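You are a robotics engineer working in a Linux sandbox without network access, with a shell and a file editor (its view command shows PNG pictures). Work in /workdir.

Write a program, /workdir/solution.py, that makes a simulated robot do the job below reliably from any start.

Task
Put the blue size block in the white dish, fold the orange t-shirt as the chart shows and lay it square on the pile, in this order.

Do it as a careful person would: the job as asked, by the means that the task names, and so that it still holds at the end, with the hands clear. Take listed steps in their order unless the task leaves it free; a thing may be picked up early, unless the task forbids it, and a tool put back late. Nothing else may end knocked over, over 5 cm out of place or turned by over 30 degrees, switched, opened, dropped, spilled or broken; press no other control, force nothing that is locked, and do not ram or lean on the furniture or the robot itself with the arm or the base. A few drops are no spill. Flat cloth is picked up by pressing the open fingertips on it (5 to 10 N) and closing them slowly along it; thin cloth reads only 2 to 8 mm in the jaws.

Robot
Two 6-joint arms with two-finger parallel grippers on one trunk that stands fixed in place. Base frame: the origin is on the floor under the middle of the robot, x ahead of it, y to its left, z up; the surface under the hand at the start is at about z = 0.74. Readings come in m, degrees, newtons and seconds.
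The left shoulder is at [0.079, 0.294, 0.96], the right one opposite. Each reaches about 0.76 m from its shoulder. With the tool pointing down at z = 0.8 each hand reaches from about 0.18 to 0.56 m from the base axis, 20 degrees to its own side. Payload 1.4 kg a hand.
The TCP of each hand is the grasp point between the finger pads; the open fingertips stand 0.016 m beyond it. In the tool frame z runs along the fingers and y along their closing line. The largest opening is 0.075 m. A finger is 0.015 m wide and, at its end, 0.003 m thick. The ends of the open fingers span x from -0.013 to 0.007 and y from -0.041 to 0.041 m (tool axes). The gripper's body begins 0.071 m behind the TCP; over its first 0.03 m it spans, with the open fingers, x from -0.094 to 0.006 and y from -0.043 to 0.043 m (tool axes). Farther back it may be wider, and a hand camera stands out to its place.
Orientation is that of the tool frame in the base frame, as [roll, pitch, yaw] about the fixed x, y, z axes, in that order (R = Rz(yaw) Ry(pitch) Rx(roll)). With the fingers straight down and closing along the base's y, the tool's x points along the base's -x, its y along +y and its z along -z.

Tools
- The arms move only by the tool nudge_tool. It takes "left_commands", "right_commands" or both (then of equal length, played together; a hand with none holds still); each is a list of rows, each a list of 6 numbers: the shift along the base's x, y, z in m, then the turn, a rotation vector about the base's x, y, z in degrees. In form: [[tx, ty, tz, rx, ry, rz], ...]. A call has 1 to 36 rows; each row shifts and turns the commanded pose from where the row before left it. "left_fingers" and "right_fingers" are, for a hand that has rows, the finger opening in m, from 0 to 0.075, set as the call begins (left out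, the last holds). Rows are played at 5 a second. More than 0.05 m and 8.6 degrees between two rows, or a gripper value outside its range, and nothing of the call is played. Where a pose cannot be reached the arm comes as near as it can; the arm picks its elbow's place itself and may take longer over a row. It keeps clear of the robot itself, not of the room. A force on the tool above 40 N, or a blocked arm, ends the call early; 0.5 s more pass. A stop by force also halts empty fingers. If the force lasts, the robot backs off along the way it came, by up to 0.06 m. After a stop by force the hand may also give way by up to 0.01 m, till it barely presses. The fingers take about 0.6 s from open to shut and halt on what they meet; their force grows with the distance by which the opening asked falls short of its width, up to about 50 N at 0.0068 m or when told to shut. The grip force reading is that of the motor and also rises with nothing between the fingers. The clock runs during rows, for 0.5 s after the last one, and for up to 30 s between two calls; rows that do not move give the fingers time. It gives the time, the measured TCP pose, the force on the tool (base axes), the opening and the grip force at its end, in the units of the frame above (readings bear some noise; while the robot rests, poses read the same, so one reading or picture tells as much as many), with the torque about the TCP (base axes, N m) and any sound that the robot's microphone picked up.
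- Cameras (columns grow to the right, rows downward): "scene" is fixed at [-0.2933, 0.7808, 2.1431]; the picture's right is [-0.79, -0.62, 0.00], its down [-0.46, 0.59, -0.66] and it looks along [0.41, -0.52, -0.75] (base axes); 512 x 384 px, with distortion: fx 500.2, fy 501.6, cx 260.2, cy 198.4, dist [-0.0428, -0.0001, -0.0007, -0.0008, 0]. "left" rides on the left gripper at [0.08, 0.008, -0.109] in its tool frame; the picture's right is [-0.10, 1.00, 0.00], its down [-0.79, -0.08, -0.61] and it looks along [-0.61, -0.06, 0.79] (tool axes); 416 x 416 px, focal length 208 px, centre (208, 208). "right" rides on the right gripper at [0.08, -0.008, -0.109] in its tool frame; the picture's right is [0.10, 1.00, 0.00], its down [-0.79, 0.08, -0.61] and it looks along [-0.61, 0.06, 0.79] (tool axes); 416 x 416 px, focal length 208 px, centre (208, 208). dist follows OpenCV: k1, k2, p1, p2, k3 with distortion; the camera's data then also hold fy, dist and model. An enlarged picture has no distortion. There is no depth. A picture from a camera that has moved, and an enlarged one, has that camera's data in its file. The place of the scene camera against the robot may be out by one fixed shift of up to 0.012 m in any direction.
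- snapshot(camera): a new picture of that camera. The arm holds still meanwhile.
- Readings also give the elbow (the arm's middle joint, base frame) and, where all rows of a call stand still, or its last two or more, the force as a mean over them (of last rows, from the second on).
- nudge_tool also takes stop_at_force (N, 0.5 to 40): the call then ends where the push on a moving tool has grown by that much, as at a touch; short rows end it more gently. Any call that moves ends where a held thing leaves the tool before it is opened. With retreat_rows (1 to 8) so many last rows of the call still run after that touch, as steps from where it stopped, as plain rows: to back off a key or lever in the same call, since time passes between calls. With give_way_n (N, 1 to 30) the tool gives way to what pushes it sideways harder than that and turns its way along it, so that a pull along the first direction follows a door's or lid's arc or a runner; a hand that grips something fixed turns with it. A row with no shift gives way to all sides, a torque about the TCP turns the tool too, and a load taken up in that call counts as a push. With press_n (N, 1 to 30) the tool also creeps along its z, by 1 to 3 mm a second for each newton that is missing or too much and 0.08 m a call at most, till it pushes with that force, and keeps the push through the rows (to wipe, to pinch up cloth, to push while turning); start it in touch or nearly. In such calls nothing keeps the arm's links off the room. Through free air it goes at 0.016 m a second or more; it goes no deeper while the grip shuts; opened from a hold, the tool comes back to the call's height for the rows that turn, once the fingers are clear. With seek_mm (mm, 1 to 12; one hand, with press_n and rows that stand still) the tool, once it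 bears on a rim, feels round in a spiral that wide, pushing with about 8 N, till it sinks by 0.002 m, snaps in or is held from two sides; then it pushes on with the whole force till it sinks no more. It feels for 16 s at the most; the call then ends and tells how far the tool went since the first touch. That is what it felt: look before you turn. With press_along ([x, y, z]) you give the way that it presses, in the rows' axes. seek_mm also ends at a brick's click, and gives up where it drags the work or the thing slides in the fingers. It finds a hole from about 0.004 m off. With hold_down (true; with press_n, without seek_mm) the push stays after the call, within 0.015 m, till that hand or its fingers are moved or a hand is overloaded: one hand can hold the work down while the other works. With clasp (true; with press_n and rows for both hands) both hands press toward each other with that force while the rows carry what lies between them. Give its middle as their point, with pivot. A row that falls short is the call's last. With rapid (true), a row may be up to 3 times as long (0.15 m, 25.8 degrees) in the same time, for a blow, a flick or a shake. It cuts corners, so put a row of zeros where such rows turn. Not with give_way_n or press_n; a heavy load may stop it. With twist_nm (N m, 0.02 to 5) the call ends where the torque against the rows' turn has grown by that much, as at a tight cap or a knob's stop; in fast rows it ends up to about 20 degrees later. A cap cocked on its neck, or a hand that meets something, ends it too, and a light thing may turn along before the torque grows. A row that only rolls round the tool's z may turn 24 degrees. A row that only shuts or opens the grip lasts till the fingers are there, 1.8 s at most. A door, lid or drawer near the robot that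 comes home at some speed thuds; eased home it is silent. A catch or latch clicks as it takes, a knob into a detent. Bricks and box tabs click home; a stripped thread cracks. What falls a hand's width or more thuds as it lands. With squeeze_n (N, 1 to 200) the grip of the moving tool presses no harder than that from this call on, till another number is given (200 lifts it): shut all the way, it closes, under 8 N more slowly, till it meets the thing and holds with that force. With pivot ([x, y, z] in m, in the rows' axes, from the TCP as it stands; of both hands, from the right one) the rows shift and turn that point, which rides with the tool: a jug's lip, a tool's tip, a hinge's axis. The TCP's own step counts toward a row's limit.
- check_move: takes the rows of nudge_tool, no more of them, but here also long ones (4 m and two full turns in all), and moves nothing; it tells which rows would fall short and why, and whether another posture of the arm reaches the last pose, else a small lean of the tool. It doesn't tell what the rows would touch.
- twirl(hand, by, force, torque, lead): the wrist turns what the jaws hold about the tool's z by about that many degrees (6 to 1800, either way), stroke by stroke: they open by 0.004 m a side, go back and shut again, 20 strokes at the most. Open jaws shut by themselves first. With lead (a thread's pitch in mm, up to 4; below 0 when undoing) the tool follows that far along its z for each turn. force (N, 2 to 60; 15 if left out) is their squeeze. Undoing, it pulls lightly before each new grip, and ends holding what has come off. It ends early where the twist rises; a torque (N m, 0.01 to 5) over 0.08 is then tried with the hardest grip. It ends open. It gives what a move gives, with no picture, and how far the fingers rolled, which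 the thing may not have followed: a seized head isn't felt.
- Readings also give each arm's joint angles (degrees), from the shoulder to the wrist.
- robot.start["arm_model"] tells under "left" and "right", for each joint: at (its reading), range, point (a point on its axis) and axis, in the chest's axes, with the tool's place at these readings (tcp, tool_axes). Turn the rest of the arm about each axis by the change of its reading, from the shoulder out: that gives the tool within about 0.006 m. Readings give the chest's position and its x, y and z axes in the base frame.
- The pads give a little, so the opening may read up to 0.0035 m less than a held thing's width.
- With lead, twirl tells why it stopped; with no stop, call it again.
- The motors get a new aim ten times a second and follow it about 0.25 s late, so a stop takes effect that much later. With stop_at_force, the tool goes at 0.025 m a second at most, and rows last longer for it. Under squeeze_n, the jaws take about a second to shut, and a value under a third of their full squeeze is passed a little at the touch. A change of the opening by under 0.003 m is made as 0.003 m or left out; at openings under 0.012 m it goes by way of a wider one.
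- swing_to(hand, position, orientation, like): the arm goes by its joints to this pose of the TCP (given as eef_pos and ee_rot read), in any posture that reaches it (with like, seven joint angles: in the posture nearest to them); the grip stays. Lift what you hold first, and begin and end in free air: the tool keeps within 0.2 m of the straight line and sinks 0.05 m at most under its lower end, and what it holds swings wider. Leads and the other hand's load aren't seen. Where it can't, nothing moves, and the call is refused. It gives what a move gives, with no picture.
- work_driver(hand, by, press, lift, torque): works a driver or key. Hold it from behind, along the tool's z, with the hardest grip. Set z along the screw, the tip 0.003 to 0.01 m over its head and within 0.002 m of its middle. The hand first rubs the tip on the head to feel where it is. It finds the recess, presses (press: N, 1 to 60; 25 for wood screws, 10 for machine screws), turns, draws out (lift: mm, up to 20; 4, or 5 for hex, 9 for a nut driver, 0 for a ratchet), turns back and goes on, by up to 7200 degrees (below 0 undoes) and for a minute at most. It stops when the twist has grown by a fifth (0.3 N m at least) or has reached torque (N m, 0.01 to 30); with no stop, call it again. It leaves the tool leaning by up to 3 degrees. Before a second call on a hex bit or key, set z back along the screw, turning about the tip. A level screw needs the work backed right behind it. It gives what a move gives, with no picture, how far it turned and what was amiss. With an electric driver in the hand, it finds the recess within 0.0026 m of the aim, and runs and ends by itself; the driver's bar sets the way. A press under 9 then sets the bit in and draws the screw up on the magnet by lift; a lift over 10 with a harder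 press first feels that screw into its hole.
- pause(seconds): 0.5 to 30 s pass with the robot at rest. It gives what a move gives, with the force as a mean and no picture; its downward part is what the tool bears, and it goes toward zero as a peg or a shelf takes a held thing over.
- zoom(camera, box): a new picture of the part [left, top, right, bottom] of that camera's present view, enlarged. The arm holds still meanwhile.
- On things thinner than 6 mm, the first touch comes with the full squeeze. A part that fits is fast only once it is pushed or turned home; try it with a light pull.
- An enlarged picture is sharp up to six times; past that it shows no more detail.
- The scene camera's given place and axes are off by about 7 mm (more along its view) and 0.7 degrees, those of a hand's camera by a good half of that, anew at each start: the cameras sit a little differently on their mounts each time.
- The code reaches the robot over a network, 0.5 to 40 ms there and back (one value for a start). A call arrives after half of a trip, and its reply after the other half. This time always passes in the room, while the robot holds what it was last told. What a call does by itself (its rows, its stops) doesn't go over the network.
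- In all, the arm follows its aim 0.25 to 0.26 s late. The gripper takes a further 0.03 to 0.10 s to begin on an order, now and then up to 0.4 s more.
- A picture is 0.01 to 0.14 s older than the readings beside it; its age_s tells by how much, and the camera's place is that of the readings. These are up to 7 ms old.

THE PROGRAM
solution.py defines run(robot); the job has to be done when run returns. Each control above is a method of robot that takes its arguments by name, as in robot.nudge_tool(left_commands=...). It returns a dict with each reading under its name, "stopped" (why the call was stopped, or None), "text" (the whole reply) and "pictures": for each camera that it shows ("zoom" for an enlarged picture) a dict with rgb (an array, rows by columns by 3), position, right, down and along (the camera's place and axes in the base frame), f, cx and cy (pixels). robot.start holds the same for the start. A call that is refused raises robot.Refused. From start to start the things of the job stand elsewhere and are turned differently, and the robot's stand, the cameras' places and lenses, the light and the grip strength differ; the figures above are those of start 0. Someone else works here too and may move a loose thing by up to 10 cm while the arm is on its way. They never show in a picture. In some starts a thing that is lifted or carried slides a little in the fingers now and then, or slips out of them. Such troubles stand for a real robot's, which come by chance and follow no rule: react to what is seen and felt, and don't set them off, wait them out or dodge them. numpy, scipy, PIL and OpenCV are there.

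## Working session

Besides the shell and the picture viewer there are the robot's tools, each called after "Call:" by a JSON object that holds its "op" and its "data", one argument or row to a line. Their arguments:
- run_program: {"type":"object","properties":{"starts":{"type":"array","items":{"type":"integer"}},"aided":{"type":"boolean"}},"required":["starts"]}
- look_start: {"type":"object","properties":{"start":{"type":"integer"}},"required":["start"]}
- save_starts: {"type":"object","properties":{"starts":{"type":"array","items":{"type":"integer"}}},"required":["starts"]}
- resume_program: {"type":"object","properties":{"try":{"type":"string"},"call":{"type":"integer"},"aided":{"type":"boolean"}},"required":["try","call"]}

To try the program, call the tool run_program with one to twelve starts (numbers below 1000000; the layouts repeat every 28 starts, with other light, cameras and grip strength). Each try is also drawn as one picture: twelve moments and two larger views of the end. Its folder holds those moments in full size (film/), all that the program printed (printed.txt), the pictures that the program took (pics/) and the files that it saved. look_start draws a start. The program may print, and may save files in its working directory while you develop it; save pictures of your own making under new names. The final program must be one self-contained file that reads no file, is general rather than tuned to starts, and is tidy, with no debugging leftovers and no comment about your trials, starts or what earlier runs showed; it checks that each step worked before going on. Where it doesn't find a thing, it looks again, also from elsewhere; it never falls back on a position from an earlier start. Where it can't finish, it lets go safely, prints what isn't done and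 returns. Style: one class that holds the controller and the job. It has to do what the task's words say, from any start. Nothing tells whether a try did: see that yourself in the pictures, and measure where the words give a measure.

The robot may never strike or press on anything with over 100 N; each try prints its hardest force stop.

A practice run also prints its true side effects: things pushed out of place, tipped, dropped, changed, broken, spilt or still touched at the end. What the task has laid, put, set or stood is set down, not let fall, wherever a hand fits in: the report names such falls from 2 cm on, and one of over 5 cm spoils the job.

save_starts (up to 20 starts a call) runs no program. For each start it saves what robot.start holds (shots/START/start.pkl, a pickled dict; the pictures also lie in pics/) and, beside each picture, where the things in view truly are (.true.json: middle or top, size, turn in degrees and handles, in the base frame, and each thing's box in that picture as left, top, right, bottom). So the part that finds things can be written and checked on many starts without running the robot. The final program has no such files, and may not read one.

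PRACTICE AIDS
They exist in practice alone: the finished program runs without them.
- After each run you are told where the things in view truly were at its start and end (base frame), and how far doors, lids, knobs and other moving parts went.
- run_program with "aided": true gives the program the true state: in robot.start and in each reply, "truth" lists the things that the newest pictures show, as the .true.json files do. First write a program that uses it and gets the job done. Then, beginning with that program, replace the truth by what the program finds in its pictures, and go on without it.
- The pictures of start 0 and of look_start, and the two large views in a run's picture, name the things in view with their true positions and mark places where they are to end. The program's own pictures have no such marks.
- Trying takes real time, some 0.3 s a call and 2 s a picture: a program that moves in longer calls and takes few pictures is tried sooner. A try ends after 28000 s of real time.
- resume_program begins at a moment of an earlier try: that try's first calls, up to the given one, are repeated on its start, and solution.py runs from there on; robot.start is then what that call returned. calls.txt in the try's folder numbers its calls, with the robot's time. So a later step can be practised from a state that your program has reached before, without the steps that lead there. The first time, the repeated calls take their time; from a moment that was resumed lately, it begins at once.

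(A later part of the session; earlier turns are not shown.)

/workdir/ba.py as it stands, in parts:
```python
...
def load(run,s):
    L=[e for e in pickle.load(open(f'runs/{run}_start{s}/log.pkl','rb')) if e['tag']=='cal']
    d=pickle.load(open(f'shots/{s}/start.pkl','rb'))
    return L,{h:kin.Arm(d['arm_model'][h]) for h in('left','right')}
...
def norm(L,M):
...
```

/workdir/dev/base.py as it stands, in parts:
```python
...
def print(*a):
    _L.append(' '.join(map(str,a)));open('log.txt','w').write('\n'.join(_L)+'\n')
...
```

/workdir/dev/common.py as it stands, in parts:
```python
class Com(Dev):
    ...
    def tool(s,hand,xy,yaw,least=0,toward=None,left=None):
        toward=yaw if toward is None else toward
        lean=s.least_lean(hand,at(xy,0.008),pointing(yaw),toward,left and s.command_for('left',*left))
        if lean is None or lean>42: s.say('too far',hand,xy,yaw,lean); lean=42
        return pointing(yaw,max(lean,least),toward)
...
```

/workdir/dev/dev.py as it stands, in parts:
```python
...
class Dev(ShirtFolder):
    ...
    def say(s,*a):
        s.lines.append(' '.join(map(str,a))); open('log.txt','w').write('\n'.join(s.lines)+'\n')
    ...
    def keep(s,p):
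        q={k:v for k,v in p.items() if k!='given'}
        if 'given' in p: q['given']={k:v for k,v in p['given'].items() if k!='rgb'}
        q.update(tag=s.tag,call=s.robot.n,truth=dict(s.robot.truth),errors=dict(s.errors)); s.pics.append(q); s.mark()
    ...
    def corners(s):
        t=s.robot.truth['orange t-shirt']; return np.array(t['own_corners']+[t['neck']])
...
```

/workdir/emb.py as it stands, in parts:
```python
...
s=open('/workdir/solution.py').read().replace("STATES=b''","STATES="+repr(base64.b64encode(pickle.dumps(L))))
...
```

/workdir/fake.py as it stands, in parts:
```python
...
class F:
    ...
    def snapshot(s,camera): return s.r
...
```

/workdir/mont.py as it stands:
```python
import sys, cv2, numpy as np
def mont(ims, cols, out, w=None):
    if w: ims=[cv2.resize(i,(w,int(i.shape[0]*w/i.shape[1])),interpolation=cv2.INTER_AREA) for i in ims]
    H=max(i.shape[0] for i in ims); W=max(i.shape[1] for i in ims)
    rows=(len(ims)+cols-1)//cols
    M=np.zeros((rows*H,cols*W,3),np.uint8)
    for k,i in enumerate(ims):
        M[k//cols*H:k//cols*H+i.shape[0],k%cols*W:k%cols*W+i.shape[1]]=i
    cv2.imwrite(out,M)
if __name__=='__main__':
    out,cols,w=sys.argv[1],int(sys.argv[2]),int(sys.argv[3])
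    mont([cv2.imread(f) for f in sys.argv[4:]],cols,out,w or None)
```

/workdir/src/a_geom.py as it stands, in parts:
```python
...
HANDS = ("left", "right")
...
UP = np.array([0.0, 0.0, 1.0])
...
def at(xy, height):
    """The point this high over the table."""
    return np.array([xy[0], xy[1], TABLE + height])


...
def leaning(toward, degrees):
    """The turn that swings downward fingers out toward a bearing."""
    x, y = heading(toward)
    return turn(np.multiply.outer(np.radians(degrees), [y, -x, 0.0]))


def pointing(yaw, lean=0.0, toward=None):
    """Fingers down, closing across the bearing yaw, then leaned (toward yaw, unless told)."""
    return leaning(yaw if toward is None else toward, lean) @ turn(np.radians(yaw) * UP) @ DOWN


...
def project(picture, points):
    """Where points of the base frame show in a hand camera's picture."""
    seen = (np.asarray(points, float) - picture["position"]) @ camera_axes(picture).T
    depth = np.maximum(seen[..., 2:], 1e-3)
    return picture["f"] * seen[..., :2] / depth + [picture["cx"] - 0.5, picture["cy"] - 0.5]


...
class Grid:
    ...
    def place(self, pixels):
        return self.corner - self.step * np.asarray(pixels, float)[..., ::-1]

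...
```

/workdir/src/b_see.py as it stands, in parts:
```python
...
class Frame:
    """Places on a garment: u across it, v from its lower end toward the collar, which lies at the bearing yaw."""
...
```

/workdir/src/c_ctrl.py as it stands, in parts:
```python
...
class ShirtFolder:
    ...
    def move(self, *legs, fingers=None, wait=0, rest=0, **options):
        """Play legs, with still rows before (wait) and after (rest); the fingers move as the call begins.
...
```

```bash
cd /workdir && cat dev/dev.py dev/common.py mk.sh emb.py
```

```text
# ======================================================== development only
import pickle, time, base64
STATES=b''
np.set_printoptions(precision=3,suppress=True,linewidth=220)
class Spy:
    def __init__(s,robot): s.r=robot; s.start=robot.start; s.Refused=robot.Refused; s.n=0; s.truth={}; s.take(robot.start)
    def take(s,r):
        for t in r.get('truth') or []:
            if t['name']=='folded orange t-shirt':
                s.truth['pile' if t['centre'][2]>0.76 else 'pile0']=t
            else: s.truth[t['name']+('_top' if 'top' in t else '')]=t
    def __getattr__(s,k):
        f=getattr(s.r,k)
        def g(**kw):
            s.n+=1; r=f(**kw); s.take(r); return r
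        return g
class Dev(ShirtFolder):
    def __init__(s,robot):
        s.lines=[]; s.pics=[]; s.t0=time.time(); s.tag=''
        s.states={}
        super().__init__(Spy(robot))
        s.resumed=False
        for st in (pickle.loads(base64.b64decode(STATES)) if STATES else []):
            if robot.start['time']>0 and np.linalg.norm(st['pos']-np.r_[robot.start['left_eef_pos'],robot.start['right_eef_pos']])<0.006 and abs(st['time']-robot.start['time'])<3:
                s.__dict__.update(st['state']);s.robot.truth={**st['truth'],**s.robot.truth};s.robot.n=st['n'];s.resumed=True
        assert s.resumed or robot.start['time']==0
    def mark(s):
        s.states[s.robot.n]=pickle.loads(pickle.dumps(dict(state=s.state(),truth=s.robot.truth,n=s.robot.n,time=s.reading['time'],pos=np.r_[s.reading['left_eef_pos'],s.reading['right_eef_pos']])))
    def say(s,*a):
        s.lines.append(' '.join(map(str,a))); open('log.txt','w').write('\n'.join(s.lines)+'\n')
    def move(s,*legs,**kw):
        r=super().move(*legs,**kw)
        s.say(f"#{s.robot.n} t{s.reading['time']:.1f} rt{time.time()-s.t0:.0f} {s.tag}",*[f"| {h[0]} {s.true_pose(h)[0]} e{((s.read_pose(h)[0]-s.commanded[h][0])*1000).round().astype(int)} gap{s.gap(h)*1000:.1f} g{s.reading[h+'_grip_force']:.0f}" for h in HANDS],r or '',*[l for l in s.reading['text'].split('\n') if not any(k in l for k in ('mean force','_eef','_ee_','_wrist','_finger_','_grip_','_joint','_elbow','chest','time:','joints allow','stops so','truth'))][:3])
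        s.mark()
        return r
    def snap(s,hand):
        p=super().snap(hand); s.keep(p); return p
    def keep(s,p):
        q={k:v for k,v in p.items() if k!='given'}
        if 'given' in p: q['given']={k:v for k,v in p['given'].items() if k!='rgb'}
        q.update(tag=s.tag,call=s.robot.n,truth=dict(s.robot.truth),errors=dict(s.errors)); s.pics.append(q); s.mark()
    def scene(s):
        s.keep(dict(s.robot.snapshot(camera='scene')['pictures']['scene'],hand='scene'))
        if 'orange t-shirt' in s.robot.truth: s.say('   ',s.tag,'truth',s.corners().round(3).tolist(),s.robot.truth['orange t-shirt'].get('lies_open'))
    def corners(s):
        t=s.robot.truth['orange t-shirt']; return np.array(t['own_corners']+[t['neck']])
    def save(s): pickle.dump(s.pics,open('pics.pkl','wb')); pickle.dump(s.states,open('states.pkl','wb'))
    def state(s): return {k:v for k,v in s.__dict__.items() if k not in('robot','reading','lines','pics','t0','states','resumed')}
def run(robot):
    d=Exp(robot)
    try: d.go()
    except Exception:
        import traceback; d.say(traceback.format_exc()); print(traceback.format_exc()[-600:])
    finally: d.save()
class Com(Dev):
    def pinch_pose(s,hand,xy,yaw,h=0.0):
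        yaw=outward(hand,xy)+wrap(yaw-outward(hand,xy),180)
        lean=s.least_lean(hand,at(xy,0.008+h),pointing(yaw),yaw)
        if lean is None or lean>42: s.say('too far',hand,xy,lean); lean=42
        return pointing(yaw,lean)
    def pinch(s,op=0.04,depth=0.007,base=0.0,R=None,**g):
        R=R or {h:s.pinch_pose(h,*v,base) for h,v in g.items()}
        def lv(z): return {h:(at(g[h][0],z+base),R[h]) for h in g}
        s.move((lv(0.08),0.25),(lv(0.036),0.15),(lv(0.017-depth),0.03),fingers={h:op for h in g})
        def adj(h):
            p=s.true_pose(h)[0];return (np.r_[s.aim[h][0][:2],max(p[2]-depth,s.aim[h][0][2])],R[h])
        s.move(({h:adj(h) for h in g},0.05),fingers={h:0 for h in g},rest=2)
    def mask(s,P,h=0.004):
        g=Grid((0.1,0.85),(-0.3,0.7),0.002);m=plan_view(P,g,h)>0.5
        t=s.robot.truth['pile'];m&=~g.fill(rectangle(t['centre'],t['yaw'],0.228,0.27))
        m&=g.places[...,0]<s.edge+0.5
        return g,largest_patch(ndimage.binary_opening(m,np.ones((5,5))))
    def view(s,x,y,span=0.14):
        P=s.look(left=(at((x-0.19,y-span*0.3),0.31),pointing(0)),right=(at((0.25,-0.28),0.26),pointing(30)))[:1]
        P+=s.look(left=(at((x+0.0,y),0.30),pointing(0)))
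        P+=s.look(left=(at((x-0.10,y+span),0.31),pointing(0)))
        s.scene();return P
    def setup(s):
        s.tag='survey';P=s.survey();s.say('cal',s.calibrate(P))
        s.say('ERR',{h:s.errors[h].round(5).tolist() for h in HANDS})
        s.layout()
    def layout(s):
        T=s.robot.truth;pc=np.array(T['pile']['centre']);s.edge=float(np.round((pc[0]-0.19-0.02)/0.05)*0.05+0.02)
        s.ye=rectangle(pc,T['pile']['yaw'],0.215,0.244)[:,1].max();s.say('edge',s.edge,'ye',s.ye)
    def diagonal(s):
        T=s.robot.truth;edge,ye=s.edge,s.ye
        C=s.corners();c=np.array(T['orange t-shirt']['centre'])
        s.tag='S1';u=unit((c-C[3])[:2])
        s.move(({'right':(at((0.25,-0.28),0.26),pointing(30))},0.25))
        s.pinch(left=(C[3,:2]+0.022*u+0.012*np.array([u[1],-u[0]]),bearing(u)),op=0.035)
        x0=max(0.38,edge+0.14);y0=max(ye-0.05,-0.08);R=pointing(0)
        s.tag='hang'
        def L(dy,h,v=0.25): return ({'left':(at((x0,y0+dy),h),R)},v)
        s.move(({'left':(at(s.aim['left'][0],0.15),R)},0.25),L(0.1,0.55),L(0,0.61),rest=2)
        s.tag='tip'
        s.move(L(0.10,0.53),L(0.22,0.48),L(0.36,0.38),({**L(0.56,0.2)[0],'right':(at((x0-0.02,y0+0.10),0.22),pointing(60,30))},0.25),rest=1)
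        P=[s.snap('right')];s.scene()
        g,m=s.mask(P);o=g.outline(m);pl=s.true_pose('left')[0][:2];d=np.linalg.norm(o-pl,axis=1);tip=o[d>d.max()-0.005].mean(0)
        near=g.places[m&(np.linalg.norm(g.places-tip,axis=-1)<0.06)];u=unit(near.mean(0)-tip)
        s.say('tip',tip,bearing(u));s.pinch(right=(tip+0.022*u,outward('right',tip)),op=0.035)
        s.tag='stretch'
        def both(p,az,w,h): return {'right':(at(p,h),pointing(50)),'left':(at(np.array(p)+w*heading(az),h),pointing(az-70))}
        xs=max(edge-0.01,0.22);p0=np.array([max(xs-0.03,0.22),ye+0.19]);p1=np.array([xs+0.11,ye+0.04])
        s.move((both((0.33,ye+0.1),88,0.42,0.28),0.25),(both((0.28,ye+0.12),88,0.53,0.38),0.2))
        w=np.linalg.norm(s.true_pose('left')[0]-s.true_pose('right')[0])-0.005;s.say('w',w)
        s.scene()
        s.tag='lay'
        s.move((both(p0,88,w,0.35),0.2),rest=1)
        s.move(*[(both(p0+f*(p1-p0),88-40*f,w,h),0.25) for f,h in ((0.2,0.30),(0.5,0.22),(0.8,0.11),(1,0.04))])
        s.move((both(p1,48,w,0.16),0.25),fingers={'left':WIDE,'right':WIDE},wait=2)
        s.p1=p1;s.xs=xs
    def release(s,hands,shift=None,lift=0.09,op=0.04):
        legs=[]
        if shift is not None: legs.append(({h:(s.aim[h][0]+shift,s.aim[h][1]) for h in hands},0.1))
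        sh=0 if shift is None else shift
        legs.append(({h:(s.aim[h][0]+sh+lift*UP,s.aim[h][1]) for h in hands},0.25))
        s.move(*legs,fingers={h:op for h in hands},wait=1)
    def grip(s,poses,op=0.035,depth=0.007,base=0.0):
        def lv(z): return {h:(at(p,z+base),R) for h,(p,R) in poses.items()}
        s.move((lv(0.08),0.25),(lv(0.034),0.15),(lv(0.017-depth),0.03),fingers={h:op for h in poses})
        def adj(h):
            p=s.true_pose(h)[0];return (np.r_[s.aim[h][0][:2],max(p[2]-depth,s.aim[h][0][2])],poses[h][1])
        s.move(({h:adj(h) for h in poses},0.05),fingers={h:0 for h in poses})
    def tool(s,hand,xy,yaw,least=0,toward=None,left=None):
        toward=yaw if toward is None else toward
        lean=s.least_lean(hand,at(xy,0.008),pointing(yaw),toward,left and s.command_for('left',*left))
        if lean is None or lean>42: s.say('too far',hand,xy,yaw,lean); lean=42
        return pointing(yaw,max(lean,least),toward)
    def side(s,F,places,side,half=0.102,allow=0.0):
        uv=F.uv(places[places[:,0]>s.edge+0.012]);u=uv[:,0]*side;v=uv[:,1]
        k=np.argmax(u-0.7*v-9*(v>0.1));hem=np.array([u[k]-0.012,v[k]+0.018]);k=np.argmax(u+0.2*v-9*(v<0.2));sl=np.array([u[k]-0.022,v[k]])
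        G={'right':hem,'left':sl};P={h:F.place(g*[side,1]) for h,g in G.items()}
        a=F.yaw-90
        if side<0: R={'right':s.tool('right',P['right'],a+90),'left':s.tool('left',P['left'],a-90)}
        else: R={'right':s.tool('right',P['right'],a+25,25),'left':s.tool('left',P['left'],a,25)}
        s.say('side',side,G,P)
        s.grip({h:(P[h],R[h]) for h in G})
        legs=[]
        for t in np.linspace(0,1,7)[1:]:
            goal={}
            for h,g in G.items():
                r=g[0]-half;uu=half+r*np.cos(np.pi*t)+allow*t
                goal[h]=(at(F.place([uu*side,g[1]]),0.018+0.012*t+0.7*r*np.sin(np.pi*t)),R[h])
            legs.append((goal,0.2))
        s.move(*legs)
        s.release(HANDS,shift=np.r_[-side*0.03*F.axes[0],0])
    def half(s,F,L):
        a=F.yaw-90;G={'right':np.array([-0.088,0.018]),'left':np.array([0.088,0.018])};P={h:F.place(g) for h,g in G.items()}
        R={'right':s.tool('right',P['right'],a+90),'left':s.tool('left',P['left'],a-75)}
        s.grip({h:(P[h],R[h]) for h in G},op=0.045,depth=0.008,base=0.003)
        def both(F,v,z): return {h:(at(F.place([g[0],v]),z),R[h]) for h,g in G.items()}
        s.move((both(F,0.03,0.08),0.15),(both(F,0.0,0.2),0.15),rest=1)
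        s.tag='halfup';Q=[s.snap('left'),s.snap('right')];s.scene()
        g=Grid((0.1,0.85),(-0.3,0.7),0.002);m=plan_view(Q[:1],g,0.004)>0.5;m=largest_patch(ndimage.binary_opening(m,np.ones((5,5))))
        uv=F.uv(g.places[m]);uv=uv[np.abs(uv[:,0])<0.12];vc=uv[:,1].max();s.say('collar at',vc,'truth',F.uv(s.corners()[4]))
        vc=F.uv(s.corners()[4])[1]+0.011
        vf=vc-0.248;land=vf+(L-0.248)-0.018-0.012
        s.tag='half'
        s.move((both(F,vf+0.3*(land-vf),0.18),0.15),(both(F,vf+0.75*(land-vf),0.11),0.15),(both(F,land,0.04),0.15))
        s.release(HANDS,shift=np.r_[0.0*F.axes[1],0])
#!/bin/sh
# mk.sh [experiment]
cd /workdir
if [ -n "$1" ]; then cat src/[a-y]*.py dev/dev.py dev/common.py dev/$1.py > solution.py; else cat src/*.py > solution.py; fi
python3 -m py_compile solution.py
"""emb.py run:call ... : embed saved states into solution.py for resume_program"""
import sys,pickle,base64
L=[]
for a in sys.argv[1:]:
    r,c=a.split(':');L.append(pickle.load(open(f'/workdir/runs/{r}/states.pkl','rb'))[int(c)])
s=open('/workdir/solution.py').read().replace("STATES=b''","STATES="+repr(base64.b64encode(pickle.dumps(L))))
open('/workdir/solution.py','w').write(s)
```

```bash
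cd /workdir && cat dev/e6.py dev/e11.py
```

```text
class Exp(Com):
    def go(s):
        s.setup();s.diagonal()
        var={0.22:0,0.17:1,0.27:2,0.12:3}[round(s.edge,2)];s.say('var',var)
        s.tag='laid';s.view(s.xs+0.2,s.ye+0.28)
        C=s.corners();a=unit((C[3]-C[1])[:2]);n=np.array([a[1],-a[0]])
        H=C[0,:2];hem=unit(C[1,:2]-H);side=heading(bearing(hem)+90)
        s.tag='H1'
        op,depth,p,yaw=[(0.02,0.002,H+0.012*hem+0.012*side,bearing(n)),(0.04,0.007,H+0.015*hem+0.015*side,bearing(n)),
                  (0.03,0.003,H+0.02*hem,bearing(hem)),(0.03,0.003,H+0.015*hem+0.012*side,bearing(n))][var]
        s.pinch(left=(p,yaw),op=op,depth=depth,base=0.003)
        R=s.aim['left'][1];d=(s.p1-p)@n;q=p+2*d*n;s.say('from',p,'to',q)
        s.tag='lift';s.move(({'left':(at(p+0.03*n,0.09),R),'right':(at(p+[0.03,-0.2],0.16),pointing(80,50))},0.15),rest=1);s.snap('right');s.scene()
        s.tag='over';s.move(({'right':(at((0.25,-0.25),0.26),pointing(30)),'left':(at(p+d*n,0.85*d),R)},0.2),({'left':(at(p+1.7*d*n,0.5*d),R)},0.2),({'left':(at(q,0.035),R)},0.2))
        s.move(({'left':(at(q,0.16),R)},0.25),fingers={'left':WIDE},wait=2)
        s.tag='flat';s.view(s.xs+0.24,s.ye+0.28)
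class Exp(Com):
    def band(s,yaw,x=None,y=None):
        g,m=s.mask(s.view(x or 0.42,y or s.ye+0.25));F,W,L=fit_band(g.places[m],yaw);s.say('band',F.origin,F.yaw,W,L);return F,W,L
    def arc(s,F,G,R,side,half=0.102,R0=None):
        legs=[]
        for t in np.linspace(0,1,7)[1:]:
            goal={}
            for h,g in G.items():
                r=g[0]-half;uu=half+r*np.cos(np.pi*t)
                goal[h]=(at(F.place([uu*side,g[1]]),0.018+0.012*t+0.7*r*np.sin(np.pi*t)),R[h] if R0 is None or t>0.45 else R0[h])
            legs.append((goal,0.2))
        return legs
    def points(s,F,places,side):
        uv=F.uv(places[places[:,0]>s.edge+0.012]);u=uv[:,0]*side;v=uv[:,1]
        k=np.argmax(u-0.7*v-9*(v>0.1));hem=np.array([u[k]-0.012,v[k]+0.018]);k=np.argmax(u+0.2*v-9*(v<0.2));sl=np.array([u[k]-0.022,v[k]])
        G={'right':hem,'left':sl};s.say('points',G);return G,{h:F.place(g*[side,1]) for h,g in G.items()}
    def near(s,F,places):
        G,P=s.points(F,places,-1);a=F.yaw-90
        R={'right':s.tool('right',P['right'],a+90),'left':s.tool('left',P['left'],a-90)}
        s.grip({h:(P[h],R[h]) for h in G})
        F2=Frame((0.405,max(s.ye+0.045,0.0)),88);R0={h:leaning(180,25)@R[h] for h in G}
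        s.move(({h:(at(P[h],0.03),R[h]) for h in G},0.1),({h:(at(F2.place(g*[-1,1]),0.03),R0[h]) for h,g in G.items()},0.15))
        s.scene()
        s.move(*s.arc(F2,G,R,-1,R0=R0));s.release(HANDS,shift=np.r_[0.03*F2.axes[0],0]);return F2
    def far(s,F,places):
        G,P=s.points(F,places,1)
        R={h:s.tool(h,P[h],outward(h,P[h]),25) for h in G}
        s.grip({h:(P[h],R[h]) for h in G})
        s.move(*s.arc(F,G,R,1));s.release(HANDS,shift=np.r_[-0.03*F.axes[0],0])
    def half(s,F,L):
        a=F.yaw-90;P={h:F.place([0.083*SIDE[h],0.014]) for h in HANDS}
        R={'right':s.tool('right',P['right'],a,27),'left':s.tool('left',P['left'],a)}
        s.move(({h:(at(P[h]-[0,0.06*(h=="right")],0.12),R[h]) for h in HANDS},0.25),fingers={h:0.038 for h in HANDS})
        s.grip({h:(P[h],R[h]) for h in HANDS},op=0.042,depth=0.008,base=0.001)
        def both(v,z,lean): return {h:(at(F.place([0.087*SIDE[h],v]),z),leaning(90,lean*(h=='right'))@R[h]) for h in HANDS}
        yf=np.clip(s.ye+0.025,-0.01,0.065);v0=(yf+0.244-0.39-F.origin[1])
        s.move((both(-0.02,0.09,15),0.15),(both(v0,0.19,35),0.15),rest=1)
        s.tag='halfup';Q=[s.snap('right')];s.scene();vc=s.collar(F,Q,v0);vc=F.uv(s.corners()[4])[1]+0.011
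        vf=vc-0.244;land=vf+(L-0.244-0.005)-0.048
        s.tag='half'
        s.move((both(vf-0.02,0.19,45),0.15),(both(vf+0.45*(land-vf),0.16,45),0.15),(both(vf+0.8*(land-vf),0.09,40),0.15),(both(land,0.04,35),0.15))
        s.release(HANDS,shift=np.r_[0.055*F.axes[1],0],op=0.02)
    def collar(s,F,Q,v0):
        g=Grid((0.1,0.85),(-0.3,0.7),0.002);m=plan_view(Q,g,0.01)>0.5;m=largest_patch(ndimage.binary_opening(m,np.ones((5,5))))
        uv=F.uv(g.places[m]);uv=uv[np.abs(uv[:,0])<0.07];vc=uv[:,1].max() if len(uv) else 0;s.say('v0',v0,'collar at',vc,'truth',F.uv(s.corners()[4]))
        return vc
    def transfer(s,F,L=0.244):
        b0=F.yaw-90;w=0.094;vg=L-0.032;P={h:F.place([w*SIDE[h],vg]) for h in HANDS}
        R={'right':s.tool('right',P['right'],b0+45,38),'left':s.tool('left',P['left'],b0-80,8)}
        s.move(({h:(at(P[h]-[0,0.05*(h=="right")],0.085),R[h]) for h in HANDS},0.25),fingers={h:0.046 for h in HANDS})
        s.grip({h:(P[h],R[h]) for h in HANDS},op=0.046,depth=0.008,base=0.0)
        t=s.robot.truth['pile'];a=t['yaw']+90;T=Frame(np.array(t['centre'][:2])-0.122*heading(a),a)
        def up(c,z,lean): return {h:(at(c+w*SIDE[h]*F.axes[0],z),leaning(45,lean*(h=='right'))@R[h]) for h in HANDS}
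        c=F.place([0,vg]);c0=F.place([0,0.0])
        s.tag='lift';s.move((up(c+0.15*(c0-c),0.09,12),0.15),(up(c+0.5*(c0-c),0.19,20),0.15),(up(c0,0.25,22),0.15),(up(c0,0.31,22),0.15),rest=1);s.scene()
        R2={h:s.aim[h][1] for h in HANDS}
        end={'left':leaning(a-90,12)@pointing(min(a+20,40)),'right':leaning(a+90,15)@pointing(min(a+115,95))}
        def on(v,z,fw=0): return {h:(at(T.place([-w*SIDE[h],v]),z),leaning(a,fw)@end[h]) for h in HANDS}
        c1=T.place([0,-0.02]);legs=[]
        for f in(0.25,0.5,0.75,1):
            b=b0+f*(a+90-b0);c=c0+f*(c1-c0)
            legs.append(({h:(at(c+w*SIDE[h]*heading(b),0.31),s.between((c,R2[h]),(c,end[h]),f)[1]) for h in HANDS},0.15))
        s.tag='turn';s.move(*legs,rest=2);s.scene()
        s.tag='lay';s.move((on(-0.01,0.265),0.12),(on(0.05,0.215,5),0.12),(on(0.12,0.15,20),0.12),(on(0.17,0.10,35),0.12),(on(0.19,0.075,40),0.08));s.scene()
        s.release(HANDS,shift=np.r_[0.04*T.axes[1],0],op=0.025)
        s.tag='done';c=T.place([0,0.12])
        s.look(right=(at(c+[-0.03,-0.03],0.30),pointing(10)),left=(at((0.3,0.3),0.3),pointing(0)));s.scene()
    def go(s):
        F=Frame([0.423,-0.01],91.97);s.tag='hem';s.half(F,0.48)
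        s.tag='packet';F,W,L=s.band(F.yaw,y=s.ye+0.2)
        s.tag='open';s.transfer(F,L)
```

```bash
cd /workdir && cat zoomtop.py raw.py && ls runs | tail -8 && cut -c1-260 runs/019_start2/log.txt | head -40
```

```text
"""zoomtop.py out cols step x0,x1,y0,y1 run:tag[:height] ..."""
from top import *
out,cols,step=sys.argv[1],int(sys.argv[2]),float(sys.argv[3]);box=list(map(float,sys.argv[4].split(',')));ims=[]
exec(open('/workdir/src/b_see.py').read())
for a in sys.argv[5:]:
    r,tags,*h=a.split(':');h=float(h[0]) if h else 0.006
    for d in sorted(glob.glob(f'runs/{r}' if 'start' in r else f'runs/{r}_*')):
      A=pickle.load(open(d+'/pics.pkl','rb'))
      for tag in tags.split(','):
        P=[p for p in A if p['tag']==tag]
        if not P: continue
        T=P[-1]['truth'];t=T['orange t-shirt'];c=np.array(T['pile']['centre'] if h>0.03 else t['centre'])
        g=Grid((c[0]+box[0],c[0]+box[1]),(c[1]+box[2],c[1]+box[3]),step);im=np.ascontiguousarray(mosaic(P,g,h)[...,::-1])
        if h>0.03: cv2.polylines(im,[g.pixel(rectangle(c,T['pile']['yaw'],0.215,0.244)).round().astype(np.int32)],True,(0,255,0),1)
        for n,q in zip(['H1','H2','S2','S1','N'],t['own_corners']+[t['neck']]):
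            u=tuple(g.pixel(np.array(q)).round().astype(int).tolist());cv2.circle(im,u,2,(255,0,0),-1);cv2.putText(im,n,u,0,0.35,(255,255,0),1)
        cv2.putText(im,f"{d[5:]} {tag} top{t.get('top_z')}",(3,12),0,0.42,(0,160,0),1);ims.append(im)
mont(ims,cols,out)
import sys,pickle,glob,cv2,numpy as np
from mont import mont
out,run,tags,hands=sys.argv[1:5];cols=int(sys.argv[5]);w=int(sys.argv[6])
ims=[]
for r in run.split(','):
  for d in sorted(glob.glob(f'runs/{r}' if 'start' in r else f'runs/{r}_*')):
    for p in pickle.load(open(d+'/pics.pkl','rb')):
        if (tags=='*' or p['tag'] in tags.split(',')) and p['hand'] in hands.split(','):
            im=np.ascontiguousarray(p['rgb'][...,::-1]);cv2.putText(im,f"{d[5:]} {p['tag']} #{p['call']}",(3,14),0,0.5,(0,255,0),1);ims.append(im)
mont(ims,cols,out,w or None)
014_start4
014_start6
015_start2
016_start2
017_start2
018_start0
018_start4
019_start2
#92 t133.0 rt2 hem | l [0.506 0.008 0.862] e[0 2 2] gap38.0 g0 | r [ 0.337 -0.056  0.86 ] e[-3  2  0] gap38.0 g0 
#93 t136.1 rt13 hem | l [0.515 0.008 0.76 ] e[ 9  1 10] gap42.0 g0 | r [0.343 0.009 0.761] e[ 3  7 10] gap41.8 g0 
#94 t137.3 rt23 hem | l [0.516 0.006 0.761] e[10 -1  9] gap2.0 g53 | r [0.343 0.013 0.761] e[ 4 12  9] gap7.5 g53 
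#95 t140.2 rt44 hem | l [ 0.515 -0.149  0.922] e[ 0  4 -8] gap2.0 g53 | r [ 0.34  -0.156  0.927] e[-1  3 -3] gap3.2 g53 
    halfup truth [[0.492, -0.156, 0.92], [0.379, -0.168, 0.912], [0.369, 0.144, 0.752], [0.403, 0.134, 0.768], [0.424, 0.222, 0.742]] 0.44
v0 -0.14600000000000002 collar at 0.25015662912535164 truth [0.009 0.232]
#98 t144.3 rt84 half | l [0.506 0.175 0.783] e[2 0 4] gap2.0 g53 | r [0.33  0.168 0.779] e[ 0  0 -1] gap3.2 g53 
#99 t146.3 rt120 half | l [0.504 0.231 0.865] e[ 2  1 -5] gap20.0 g0 | r [0.327 0.226 0.867] e[-2  3 -3] gap20.3 g0 
#100 t149.6 rt124 packet | l [0.235 0.104 1.05 ] e[4 0 0] gap75.1 g0 | r [ 0.246 -0.278  0.998] e[-4  2 -2] gap75.1 g0 
#103 t151.2 rt127 packet | l [0.422 0.145 1.041] e[2 0 1] gap75.1 g0 | r [ 0.246 -0.278  0.998] e[-4  2 -2] gap75.1 g0 
#105 t152.9 rt129 packet | l [0.324 0.285 1.048] e[ 4 -1 -2] gap75.1 g0 | r [ 0.246 -0.278  0.998] e[-4  2 -2] gap75.1 g0 
    packet truth [[0.474, 0.22, 0.749], [0.386, 0.222, 0.75], [0.371, 0.153, 0.749], [0.407, 0.147, 0.759], [0.429, 0.227, 0.742]] 0.27
band [ 0.422 -0.014] 91.27334339989422 0.20712674838392792 0.2532266581038993
#108 t156.1 rt133 open | l [0.512 0.211 0.827] e[0 2 3] gap46.1 g0 | r [0.323 0.155 0.824] e[-1  1  0] gap46.1 g0 
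#109 t158.5 rt157 open | l [0.516 0.21  0.761] e[ 4  1 12] gap46.1 g0 | r [0.328 0.216 0.768] e[ 4 11 18] gap46.1 g0 
#110 t159.5 rt178 open | l [0.515 0.21  0.76 ] e[3 2 7] gap1.2 g53 | r [0.33  0.215 0.768] e[7 9 8] gap3.5 g53 
#111 t163.3 rt235 lift | l [ 0.516 -0.011  1.044] e[ 0  1 -7] gap0.9 g53 | r [ 0.326 -0.014  1.047] e[-2  2 -3] gap3.5 g53 
    lift truth [[0.535, -0.007, 1.0], [0.319, 0.039, 1.021], [0.369, 0.153, 0.749], [0.406, 0.147, 0.762], [0.429, 0.227, 0.742]] 0.29
#113 t167.6 rt285 turn | l [ 0.329 -0.067  1.048] e[ 4 -2 -2] gap0.9 g52 | r [ 0.301 -0.246  1.05 ] e[0 6 0] gap3.5 g52 
    turn truth [[0.315, -0.076, 0.994], [0.261, -0.235, 1.001], [0.272, -0.062, 0.75], [0.304, -0.046, 0.757], [0.296, 0.029, 0.742]] 0.26
#115 t171.6 rt311 lay | l [ 0.533 -0.092  0.818] e[ 0 -1  3] gap0.9 g53 | r [ 0.503 -0.272  0.812] e[-8  5 -3] gap3.5 g53 
    lay truth [[0.518, -0.099, 0.793], [0.488, -0.283, 0.812], [0.272, -0.066, 0.75], [0.302, -0.047, 0.756], [0.291, 0.026, 0.742]] 0.4
#117 t173.8 rt326 lay | l [ 0.574 -0.095  0.899] e[ 2  1 -6] gap24.9 g0 | r [ 0.549 -0.282  0.904] e[-1  0 -1] gap24.4 g0 
#118 t177.1 rt331 done | l [0.303 0.299 1.039] e[ 3 -2 -1] gap74.8 g0 | r [ 0.421 -0.203  1.04 ] e[0 3 0] gap74.5 g0 
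    done truth [[0.515, -0.099, 0.789], [0.508, -0.281, 0.816], [0.272, -0.066, 0.75], [0.302, -0.047, 0.756], [0.291, 0.026, 0.742]] 0.42
```

```bash
cd /workdir && python3 zoomtop.py v/a.png 2 0.0008 -0.2,0.2,-0.2,0.2 019:packet:0.012 && python3 raw.py v/b.png 019 packet left 3 416
```

```text
(no output)
```

View /workdir/v/a.png

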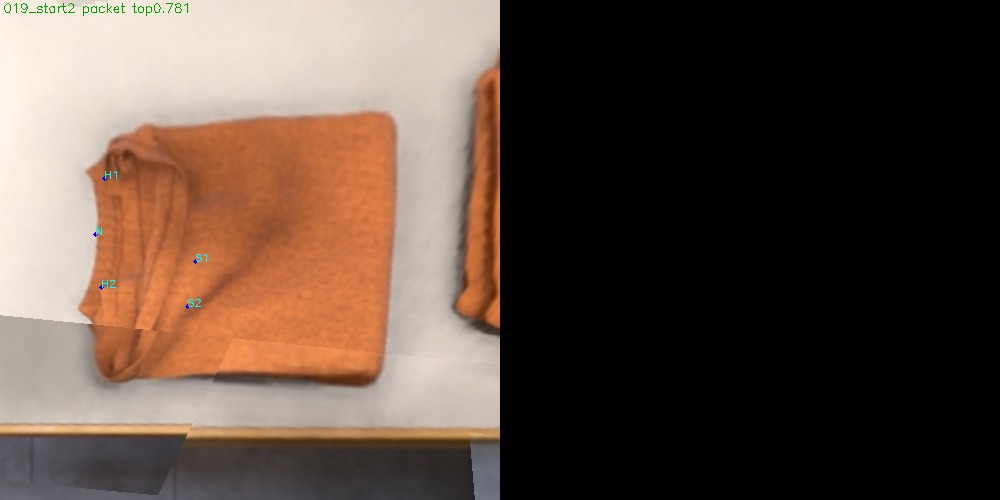

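View /workdir/v/b.png

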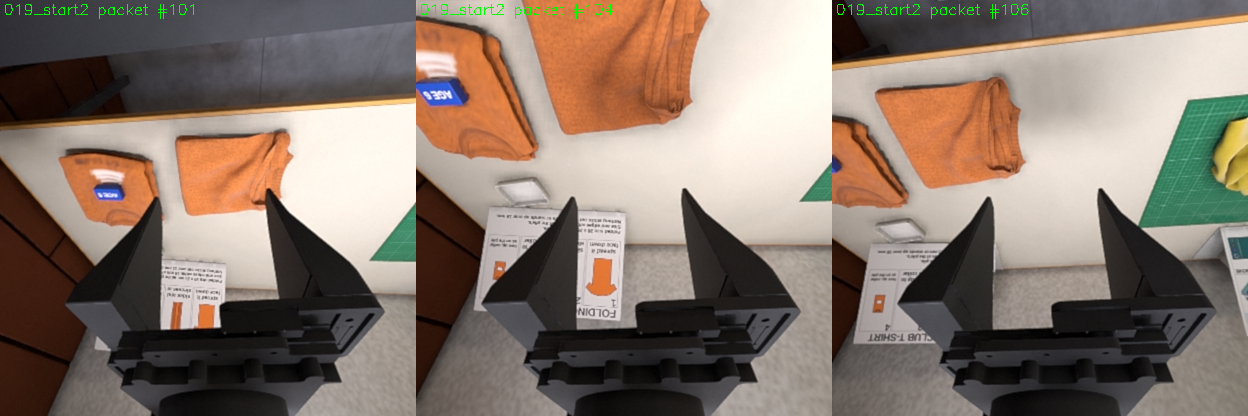

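```bash
cd /workdir
python3 - <<'EOF'
import pickle,json
A=pickle.load(open('/workdir/runs/019_start2/pics.pkl','rb'))
p=[p for p in A if p['hand']=='scene'][0]
print({k:v for k,v in p.items() if k not in('rgb','truth','errors')})
print(p['truth']['orange t-shirt'])
EOF
cat dry.py; sed -n 1,200p fake.py | head -80
```

```text
{'position': array([0.351 , 0.5974, 1.4803]), 'right': array([-0.9641, -0.2657,  0.    ]), 'down': array([-0.1795,  0.6513, -0.7372]), 'along': array([ 0.1959, -0.7108, -0.6756]), 'f': 500.2, 'cx': 260.2, 'cy': 198.4, 'fy': 501.6, 'dist': array([-0.0428, -0.0001, -0.0007, -0.0008,  0.    ]), 'model': 'radial', 'age_s': 0.036, 'hand': 'scene', 'tag': 'halfup', 'call': 97}
{'name': 'orange t-shirt', 'centre': [0.42, 0.015, 0.783], 'corners': [[0.344, 0.212, 0.751], [0.321, -0.163, 0.918], [0.534, -0.154, 0.906], [0.5, 0.217, 0.742]], 'top_z': 0.925, 'own_corners': [[0.492, -0.156, 0.92], [0.379, -0.168, 0.912], [0.369, 0.144, 0.752], [0.403, 0.134, 0.768]], 'lies_open': 0.44, 'neck': [0.424, 0.222, 0.742]}
import sys,os;sys.path.insert(0,'/workdir')
from fake import *
os.chdir('/tmp');S.Dev.scene=S.Dev.mark=lambda s:None;S.Dev.snap=lambda s,h:None
for st in (0,1,2,3,4,9,11,13,18):
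    f=F(st);d=S.Exp(f);d.layout();d.collar=lambda F_,Q,v0:setattr(d,"corners",lambda:np.array([F_.place([0,v0+0.38])]*5))
    try:
        d.look(left=(S.at((0.32,0.39),0.31),S.pointing(0)),right=(S.at((0.25,-0.28),0.26),S.pointing(30)));f.cl=[]
        d.half(S.Frame([0.42,max(d.ye+0.04,0)],90),0.48);print(st,round(d.ye,2),f.cl,end=' | ');f.cl=[]
        d.look(left=(S.at((0.32,0.39),0.31),S.pointing(0)),right=(S.at((0.25,-0.28),0.26),S.pointing(30)))
        d.transfer(S.Frame([0.42,np.clip(d.ye+0.025,-0.01,0.065)],90));print(f.cl)
    except S.Trouble as e: print(e)
"""dry run of solution.py against a kinematic dummy"""
import pickle,sys,numpy as np,json,os
from scipy.spatial.transform import Rotation as Rot
sys.path.insert(0,'/workdir');import solution as S,cmodel as C
class F:
    class Refused(Exception): pass
    def __init__(s,st):
        s.start=pickle.load(open(f'/workdir/shots/{st}/start.pkl','rb'));s.t=0;s.cl=[]
        s.start['truth']=[t for c in('scene','left','right') for t in json.load(open(f'/workdir/shots/{st}/pics/000_{c}.true.json'))['things']]
        s.r=dict(s.start,text='',stopped=None);s.P={h:(np.array(s.r[h+'_eef_pos']),Rot.from_euler('xyz',s.r[h+'_ee_rot'],degrees=True)) for h in S.HANDS}
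    def nudge_tool(s,**k):
        s.r=dict(s.r);n=max(len(k.get(h+'_commands',[])) for h in S.HANDS);assert n<=36;c=b=tb=9
        for i in range(n):
          for h in S.HANDS:
            if h+'_commands' not in k: continue
            p,R=s.P[h];r=k[h+'_commands'][i];m=3 if k.get('rapid') else 1
            assert np.linalg.norm(r[:3])<=0.05*m and np.linalg.norm(r[3:])<=8.6*m,r
            p=p+r[:3];R=Rot.from_rotvec(r[3:],degrees=True)*R;s.P[h]=p,R
          Q={h:(s.P[h][0],s.P[h][1].as_matrix()) for h in S.HANDS};c=min(c,C.clearance(Q['left'],Q['right']))
          for h in S.HANDS:
            o,r=C.balls(h,*Q[h])
            for X,Y,Z in((0.169,0.435,0.881),(0.08,0.4,0.95)):
                q=np.stack([o[:12,0]-X,np.abs(o[:12,1])-Y,o[:12,2]-Z],-1);b=min(b,(np.linalg.norm(np.maximum(q,0),axis=-1)+np.minimum(q.max(-1),0)-r[:12]).min())
        for h in S.HANDS:
            p,R=s.P[h];s.r[h+'_eef_pos']=p.tolist();s.r[h+'_ee_rot']=R.as_euler('xyz',degrees=True).tolist()
            q=np.degrees(S.inverse_kinematics(h,p,R.as_matrix())[0]);s.r[h+'_joint angles']=[q[0],q[1],0,*q[2:]]
            if h+'_fingers' in k: s.r[h+'_finger_gap']=max(k[h+'_fingers'],0.003)
        s.cl.append((round(c*1000),round(b*1000)))
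        s.t+=n*.2+.5;s.r['time']=s.t;s.r['text']=f'CL{c*1000:.0f}/{b*1000:.0f}';return s.r
    def check_move(s,**k): return {'text':'ok'}
    def snapshot(s,camera): return s.r
if __name__=='__main__':
    os.chdir('/tmp');S.ShirtFolder.calibrate=lambda s,p:True
    S.run(F(int(sys.argv[1])));print(open('/tmp/log.txt').read())
```

```bash
cd /workdir && cat >> dev/common.py <<'EOF'
    def zoom(s,point,size=0.12):
        p=s.robot.snapshot(camera='scene')['pictures']['scene'];c=project(p,point);r=size*p['f']/np.linalg.norm(np.array(p['position'])-point)
        c=np.clip(c,[r*4/3,r],[511-r*4/3,383-r]);box=[int(c[0]-r*4/3),int(c[1]-r),int(c[0]+r*4/3),int(c[1]+r)]
        s.keep(dict(s.robot.zoom(camera='scene',box=box)['pictures']['zoom'],hand='zoom'))
        if 'orange t-shirt' in s.robot.truth: s.say('   ',s.tag,'truth',s.corners().round(3).tolist())
EOF
cat > dev/e12.py <<'EOF'
class Exp(Com):
    def go(s):
        F=Frame([0.422,-0.014],91.27);b0=F.yaw-90
        P={'left':F.place([0.080,0.195]),'right':F.place([-0.090,0.180])}
        Rl=leaning(-100,15)@pointing(b0-45)
        R={'left':Rl,'right':s.tool('right',P['right'],b0+80,30,toward=55)}
        op=0.06
        s.move(({h:(at(P[h]-[0,0.05*(h=="right")],0.1),R[h]) for h in HANDS},0.25),fingers={h:op for h in HANDS})
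        def lv(z): return {h:(at(P[h],z),R[h]) for h in HANDS}
        s.move((lv(0.08),0.25),(lv(0.04),0.15),(lv(0.008),0.03))
        s.tag='down';c=at(F.place([0,0.19]),0.02);s.zoom(c)
        s.move(fingers={h:0.0 for h in HANDS},rest=3,squeeze_n=200)
        s.tag='shut';s.zoom(c)
        s.move((lv(0.1),0.1),rest=1)
        s.tag='up';s.zoom(c+0.03*UP)
EOF
./mk.sh e12 && python3 emb.py 019_start2:107
```

```text
(no output)
```

Call:
{"op": "resume_program", "data": {
  "try": "019_start2",
  "call": 107,
  "aided": true
}}

```text
start 2: the program ran to its end; ended at 166 s after 10 calls; force stops 0; side effects: club tee is still touched; picture: runs/020_start2/film.png
truly, at the start (base frame, m): blue size block middle [0.42, -0.168, 0.791], turned -93.0 degrees; white dish top [0.694, -0.183, 0.744], turned -83.0 degrees; orange t-shirt middle [0.589, 0.2, 0.762], its own corners (two of the hem, then the upper outer ends) [[0.545, 0.216, 0.746], [0.565, 0.216, 0.741], [0.603, 0.121, 0.741], [0.555, 0.345, 0.743]], the middle of its top edge [0.678, 0.215, 0.742], 21% lying open; folded orange t-shirt middle [0.454, -0.176, 0.771], turned -97.0 degrees; folded orange t-shirt middle [0.463, -0.18, 0.75], turned -100.0 degrees; white dish middle [0.694, -0.183, 0.751], turned -83.0 degrees
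truly, at the end (base frame, m): white dish top [0.694, -0.183, 0.744], turned -83.0 degrees; orange t-shirt middle [0.414, 0.121, 0.782], its own corners (two of the hem, then the upper outer ends) [[0.459, 0.214, 0.829], [0.372, 0.226, 0.8], [0.37, 0.157, 0.805], [0.407, 0.155, 0.806]], the middle of its top edge [0.422, 0.231, 0.803], 23% lying open; folded orange t-shirt middle [0.463, -0.18, 0.75], turned -100.0 degrees; folded orange t-shirt middle [0.454, -0.176, 0.771], turned -97.0 degrees; white dish middle [0.694, -0.183, 0.751], turned -83.0 degrees
```

```bash
cd /workdir && cut -c1-200 runs/020_start2/log.txt; python3 raw.py v/a.png 020 '*' zoom 3 480
```

```text
#108 t155.4 rt2 packet | l [0.499 0.184 0.84 ] e[1 1 0] gap60.0 g0 | r [0.326 0.113 0.839] e[-2 -1 -2] gap60.0 g0 
#109 t158.2 rt15 packet | l [0.501 0.184 0.761] e[ 3  1 13] gap60.0 g0 | r [0.328 0.168 0.766] e[ 0  4 18] gap60.0 g0 
    down truth [[0.474, 0.219, 0.749], [0.385, 0.223, 0.746], [0.371, 0.153, 0.747], [0.407, 0.148, 0.759], [0.429, 0.227, 0.742]]
#112 t164.4 rt88 down | l [0.494 0.18  0.762] e[-4 -2 14] gap7.5 g39 | r [0.337 0.177 0.766] e[ 9 12 18] gap5.2 g11 
    shut truth [[0.467, 0.214, 0.758], [0.384, 0.233, 0.747], [0.373, 0.16, 0.747], [0.409, 0.157, 0.756], [0.432, 0.234, 0.742]]
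#115 t166.3 rt125 shut | l [0.491 0.182 0.834] e[-7  0 -6] gap7.5 g39 | r [0.332 0.165 0.839] e[ 4  1 -1] gap5.2 g11 
    up truth [[0.459, 0.214, 0.829], [0.372, 0.226, 0.8], [0.37, 0.157, 0.805], [0.407, 0.155, 0.806], [0.422, 0.231, 0.803]]
```

View /workdir/v/a.png

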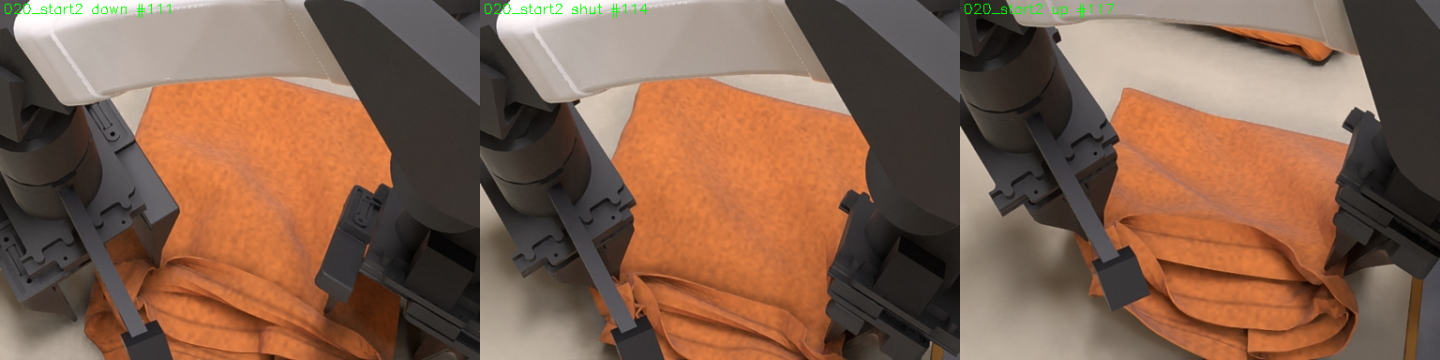

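```bash
cd /workdir && python3 - <<'EOF'
import json,glob,numpy as np
for st in range(20):
    T={}
    for c in('scene','left','right'):
        for t in json.load(open(f'shots/{st}/pics/000_{c}.true.json'))['things']: T[t['name']+('_top' if 'top' in t else '')]=t
    if st==0:
        for k in T: print(k,{a:b for a,b in T[k].items() if a!='name'})
    b=T.get('blue size block');d=T.get('white dish')
    print(st,b and (b['centre'],b['yaw']),d and (d['centre'],d['yaw'],round(float(np.hypot(d['centre'][0]-.06,d['centre'][1]+.3)),3)))
EOF
ls runs; cat top.py
```

```text
blue size block {'centre': [0.284, -0.052, 0.791], 'size': [0.06, 0.034, 0.02], 'yaw': -78.0, 'tilt': 0, 'foot_top_z': [0.781, 0.801], 'box': [242, 92, 292, 127]}
white dish_top {'top': [0.57, -0.211, 0.744], 'size': [0.11, 0.076], 'yaw': -86.0}
orange t-shirt {'centre': [0.4, 0.198, 0.762], 'corners': [[0.32, 0.108, 0.755], [0.464, 0.105, 0.747], [0.512, 0.273, 0.742], [0.276, 0.29, 0.744]], 'top_z': 0.807, 'own_corners': [[0.355, 0.185, 0.746], [0.371, 0.196, 0.741], [0.457, 0.143, 0.741], [0.287, 0.295, 0.743]], 'lies_open': 0.21, 'neck': [0.463, 0.262, 0.742], 'box': [313, 124, 416, 240]}
folded orange t-shirt {'centre': [0.331, -0.041, 0.75], 'size': [0.215, 0.244, 0.021], 'yaw': -85.0, 'tilt': 0, 'foot_top_z': [0.738, 0.762]}
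white dish {'centre': [0.57, -0.211, 0.751], 'size': [0.12, 0.085, 0.022], 'yaw': -86.0, 'tilt': 0, 'foot_top_z': [0.74, 0.762], 'box': [155, 219, 185, 253]}
folding chart {'centre': [0.741, -0.091, 0.873], 'size': [0.42, 0.193, 0.265], 'yaw': -92.0, 'tilt': 0, 'foot_top_z': [0.74, 1.005], 'box': [81, 254, 300, 416]}
0 ([0.284, -0.052, 0.791], -78.0) ([0.57, -0.211, 0.751], -86.0, 0.518)
1 ([0.288, -0.155, 0.791], -68.0) ([0.55, -0.18, 0.751], -90.0, 0.504)
2 ([0.42, -0.168, 0.791], -93.0) ([0.694, -0.183, 0.751], -83.0, 0.645)
3 ([0.323, -0.114, 0.791], -70.0) ([0.587, -0.16, 0.751], -79.0, 0.545)
4 ([0.293, -0.258, 0.791], -72.0) ([0.56, -0.222, 0.751], -91.0, 0.506)
5 ([0.279, -0.148, 0.791], -89.0) ([0.54, -0.167, 0.751], -98.0, 0.498)
6 ([0.356, -0.117, 0.791], -87.0) None
7 ([0.348, -0.192, 0.791], -85.0) None
8 ([0.314, -0.212, 0.791], -95.0) ([0.596, -0.114, 0.751], -90.0, 0.567)
9 ([0.365, -0.237, 0.791], -83.0) ([0.626, -0.211, 0.751], -81.0, 0.573)
10 ([0.336, -0.214, 0.791], -98.0) ([0.598, -0.186, 0.751], -90.0, 0.55)
11 ([0.346, -0.208, 0.791], -54.0) None
12 ([0.275, -0.171, 0.791], -87.0) ([0.532, -0.239, 0.751], -92.0, 0.476)
13 ([0.273, -0.178, 0.791], -76.0) ([0.546, -0.32, 0.751], -111.0, 0.486)
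14 ([0.316, -0.182, 0.791], -73.0) ([0.6, -0.139, 0.751], -77.0, 0.563)
15 ([0.344, -0.218, 0.791], -73.0) ([0.6, -0.28, 0.751], -90.0, 0.54)
16 ([0.326, -0.186, 0.791], -78.0) ([0.584, -0.154, 0.751], -94.0, 0.544)
17 ([0.333, -0.216, 0.791], -101.0) ([0.593, -0.245, 0.751], -91.0, 0.536)
18 ([0.427, -0.051, 0.791], -102.0) None
19 ([0.368, -0.236, 0.791], -72.0) ([0.637, -0.224, 0.751], -103.0, 0.582)
002_start0
003_start6
004_start10
004_start15
004_start16
004_start6
005_start10
005_start15
005_start16
005_start3
005_start4
005_start6
005_start8
005_start9
006_start0
006_start10
006_start15
006_start16
006_start2
006_start4
006_start6
006_start9
007_start4
008_start0
008_start16
008_start2
008_start6
009_start2
010_start0
011_start2
012_start0
012_start4
012_start6
013_start2
014_start0
014_start2
014_start4
014_start6
015_start2
016_start2
017_start2
018_start0
018_start4
019_start2
020_start2
import sys,pickle,glob,numpy as np,cv2
exec(open('/workdir/src/a_geom.py').read())
from mont import mont
def mosaic(P,grid,h=0.004):
    acc=np.zeros(grid.shape+(3,));best=np.zeros(grid.shape)
    for p in P:
        if p['hand']=='scene': continue
        free=grid.warp(p,cv2.erode(free_view(p['hand']),np.ones((5,5),np.uint8),borderValue=0)*255,h)>250
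        d=np.linalg.norm(np.concatenate([grid.places,np.full(grid.shape+(1,),TABLE)],-1)-p['position'],axis=-1)
        w=free*(p['position'][2]-TABLE)/d**3
        im=grid.warp(p,p['rgb'],h);m=w>best;acc[m]=im[m];best[m]=w[m]
    return acc.astype(np.uint8)
def draw(P,x=(0.1,0.8),y=(-0.2,0.62),step=0.002,label=''):
    g=Grid(x,y,step);im=np.ascontiguousarray(mosaic(P,g)[...,::-1])
    t=P[-1]['truth'].get('orange t-shirt')
    if t:
        for n,c in zip(['H1','H2','S2','S1','N'],t['own_corners']+[t['neck']]):
            u=tuple(g.pixel(np.array(c)).round().astype(int).tolist());cv2.circle(im,u,3,(255,0,0),-1);cv2.putText(im,n,u,0,0.4,(255,255,0),1)
    cv2.putText(im,label,(3,14),0,0.5,(0,255,0),1)
    return im
if __name__=='__main__':
    out,run,tag=sys.argv[1:4];cols=int(sys.argv[4]) if len(sys.argv)>4 else 4
    step=float(sys.argv[5]) if len(sys.argv)>5 else 0.002
    ims=[]
    for d in sorted(glob.glob(f'runs/{run}_start*') if 'start' not in run else glob.glob(f'runs/{run}')):
        A=pickle.load(open(d+'/pics.pkl','rb'))
        for tg in tag.split(','):
            P=[p for p in A if p['tag']==tg]
            if P: ims.append(draw(P,step=step,label=d.split('/')[-1]+' '+tg))
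    mont(ims,cols,out)
```

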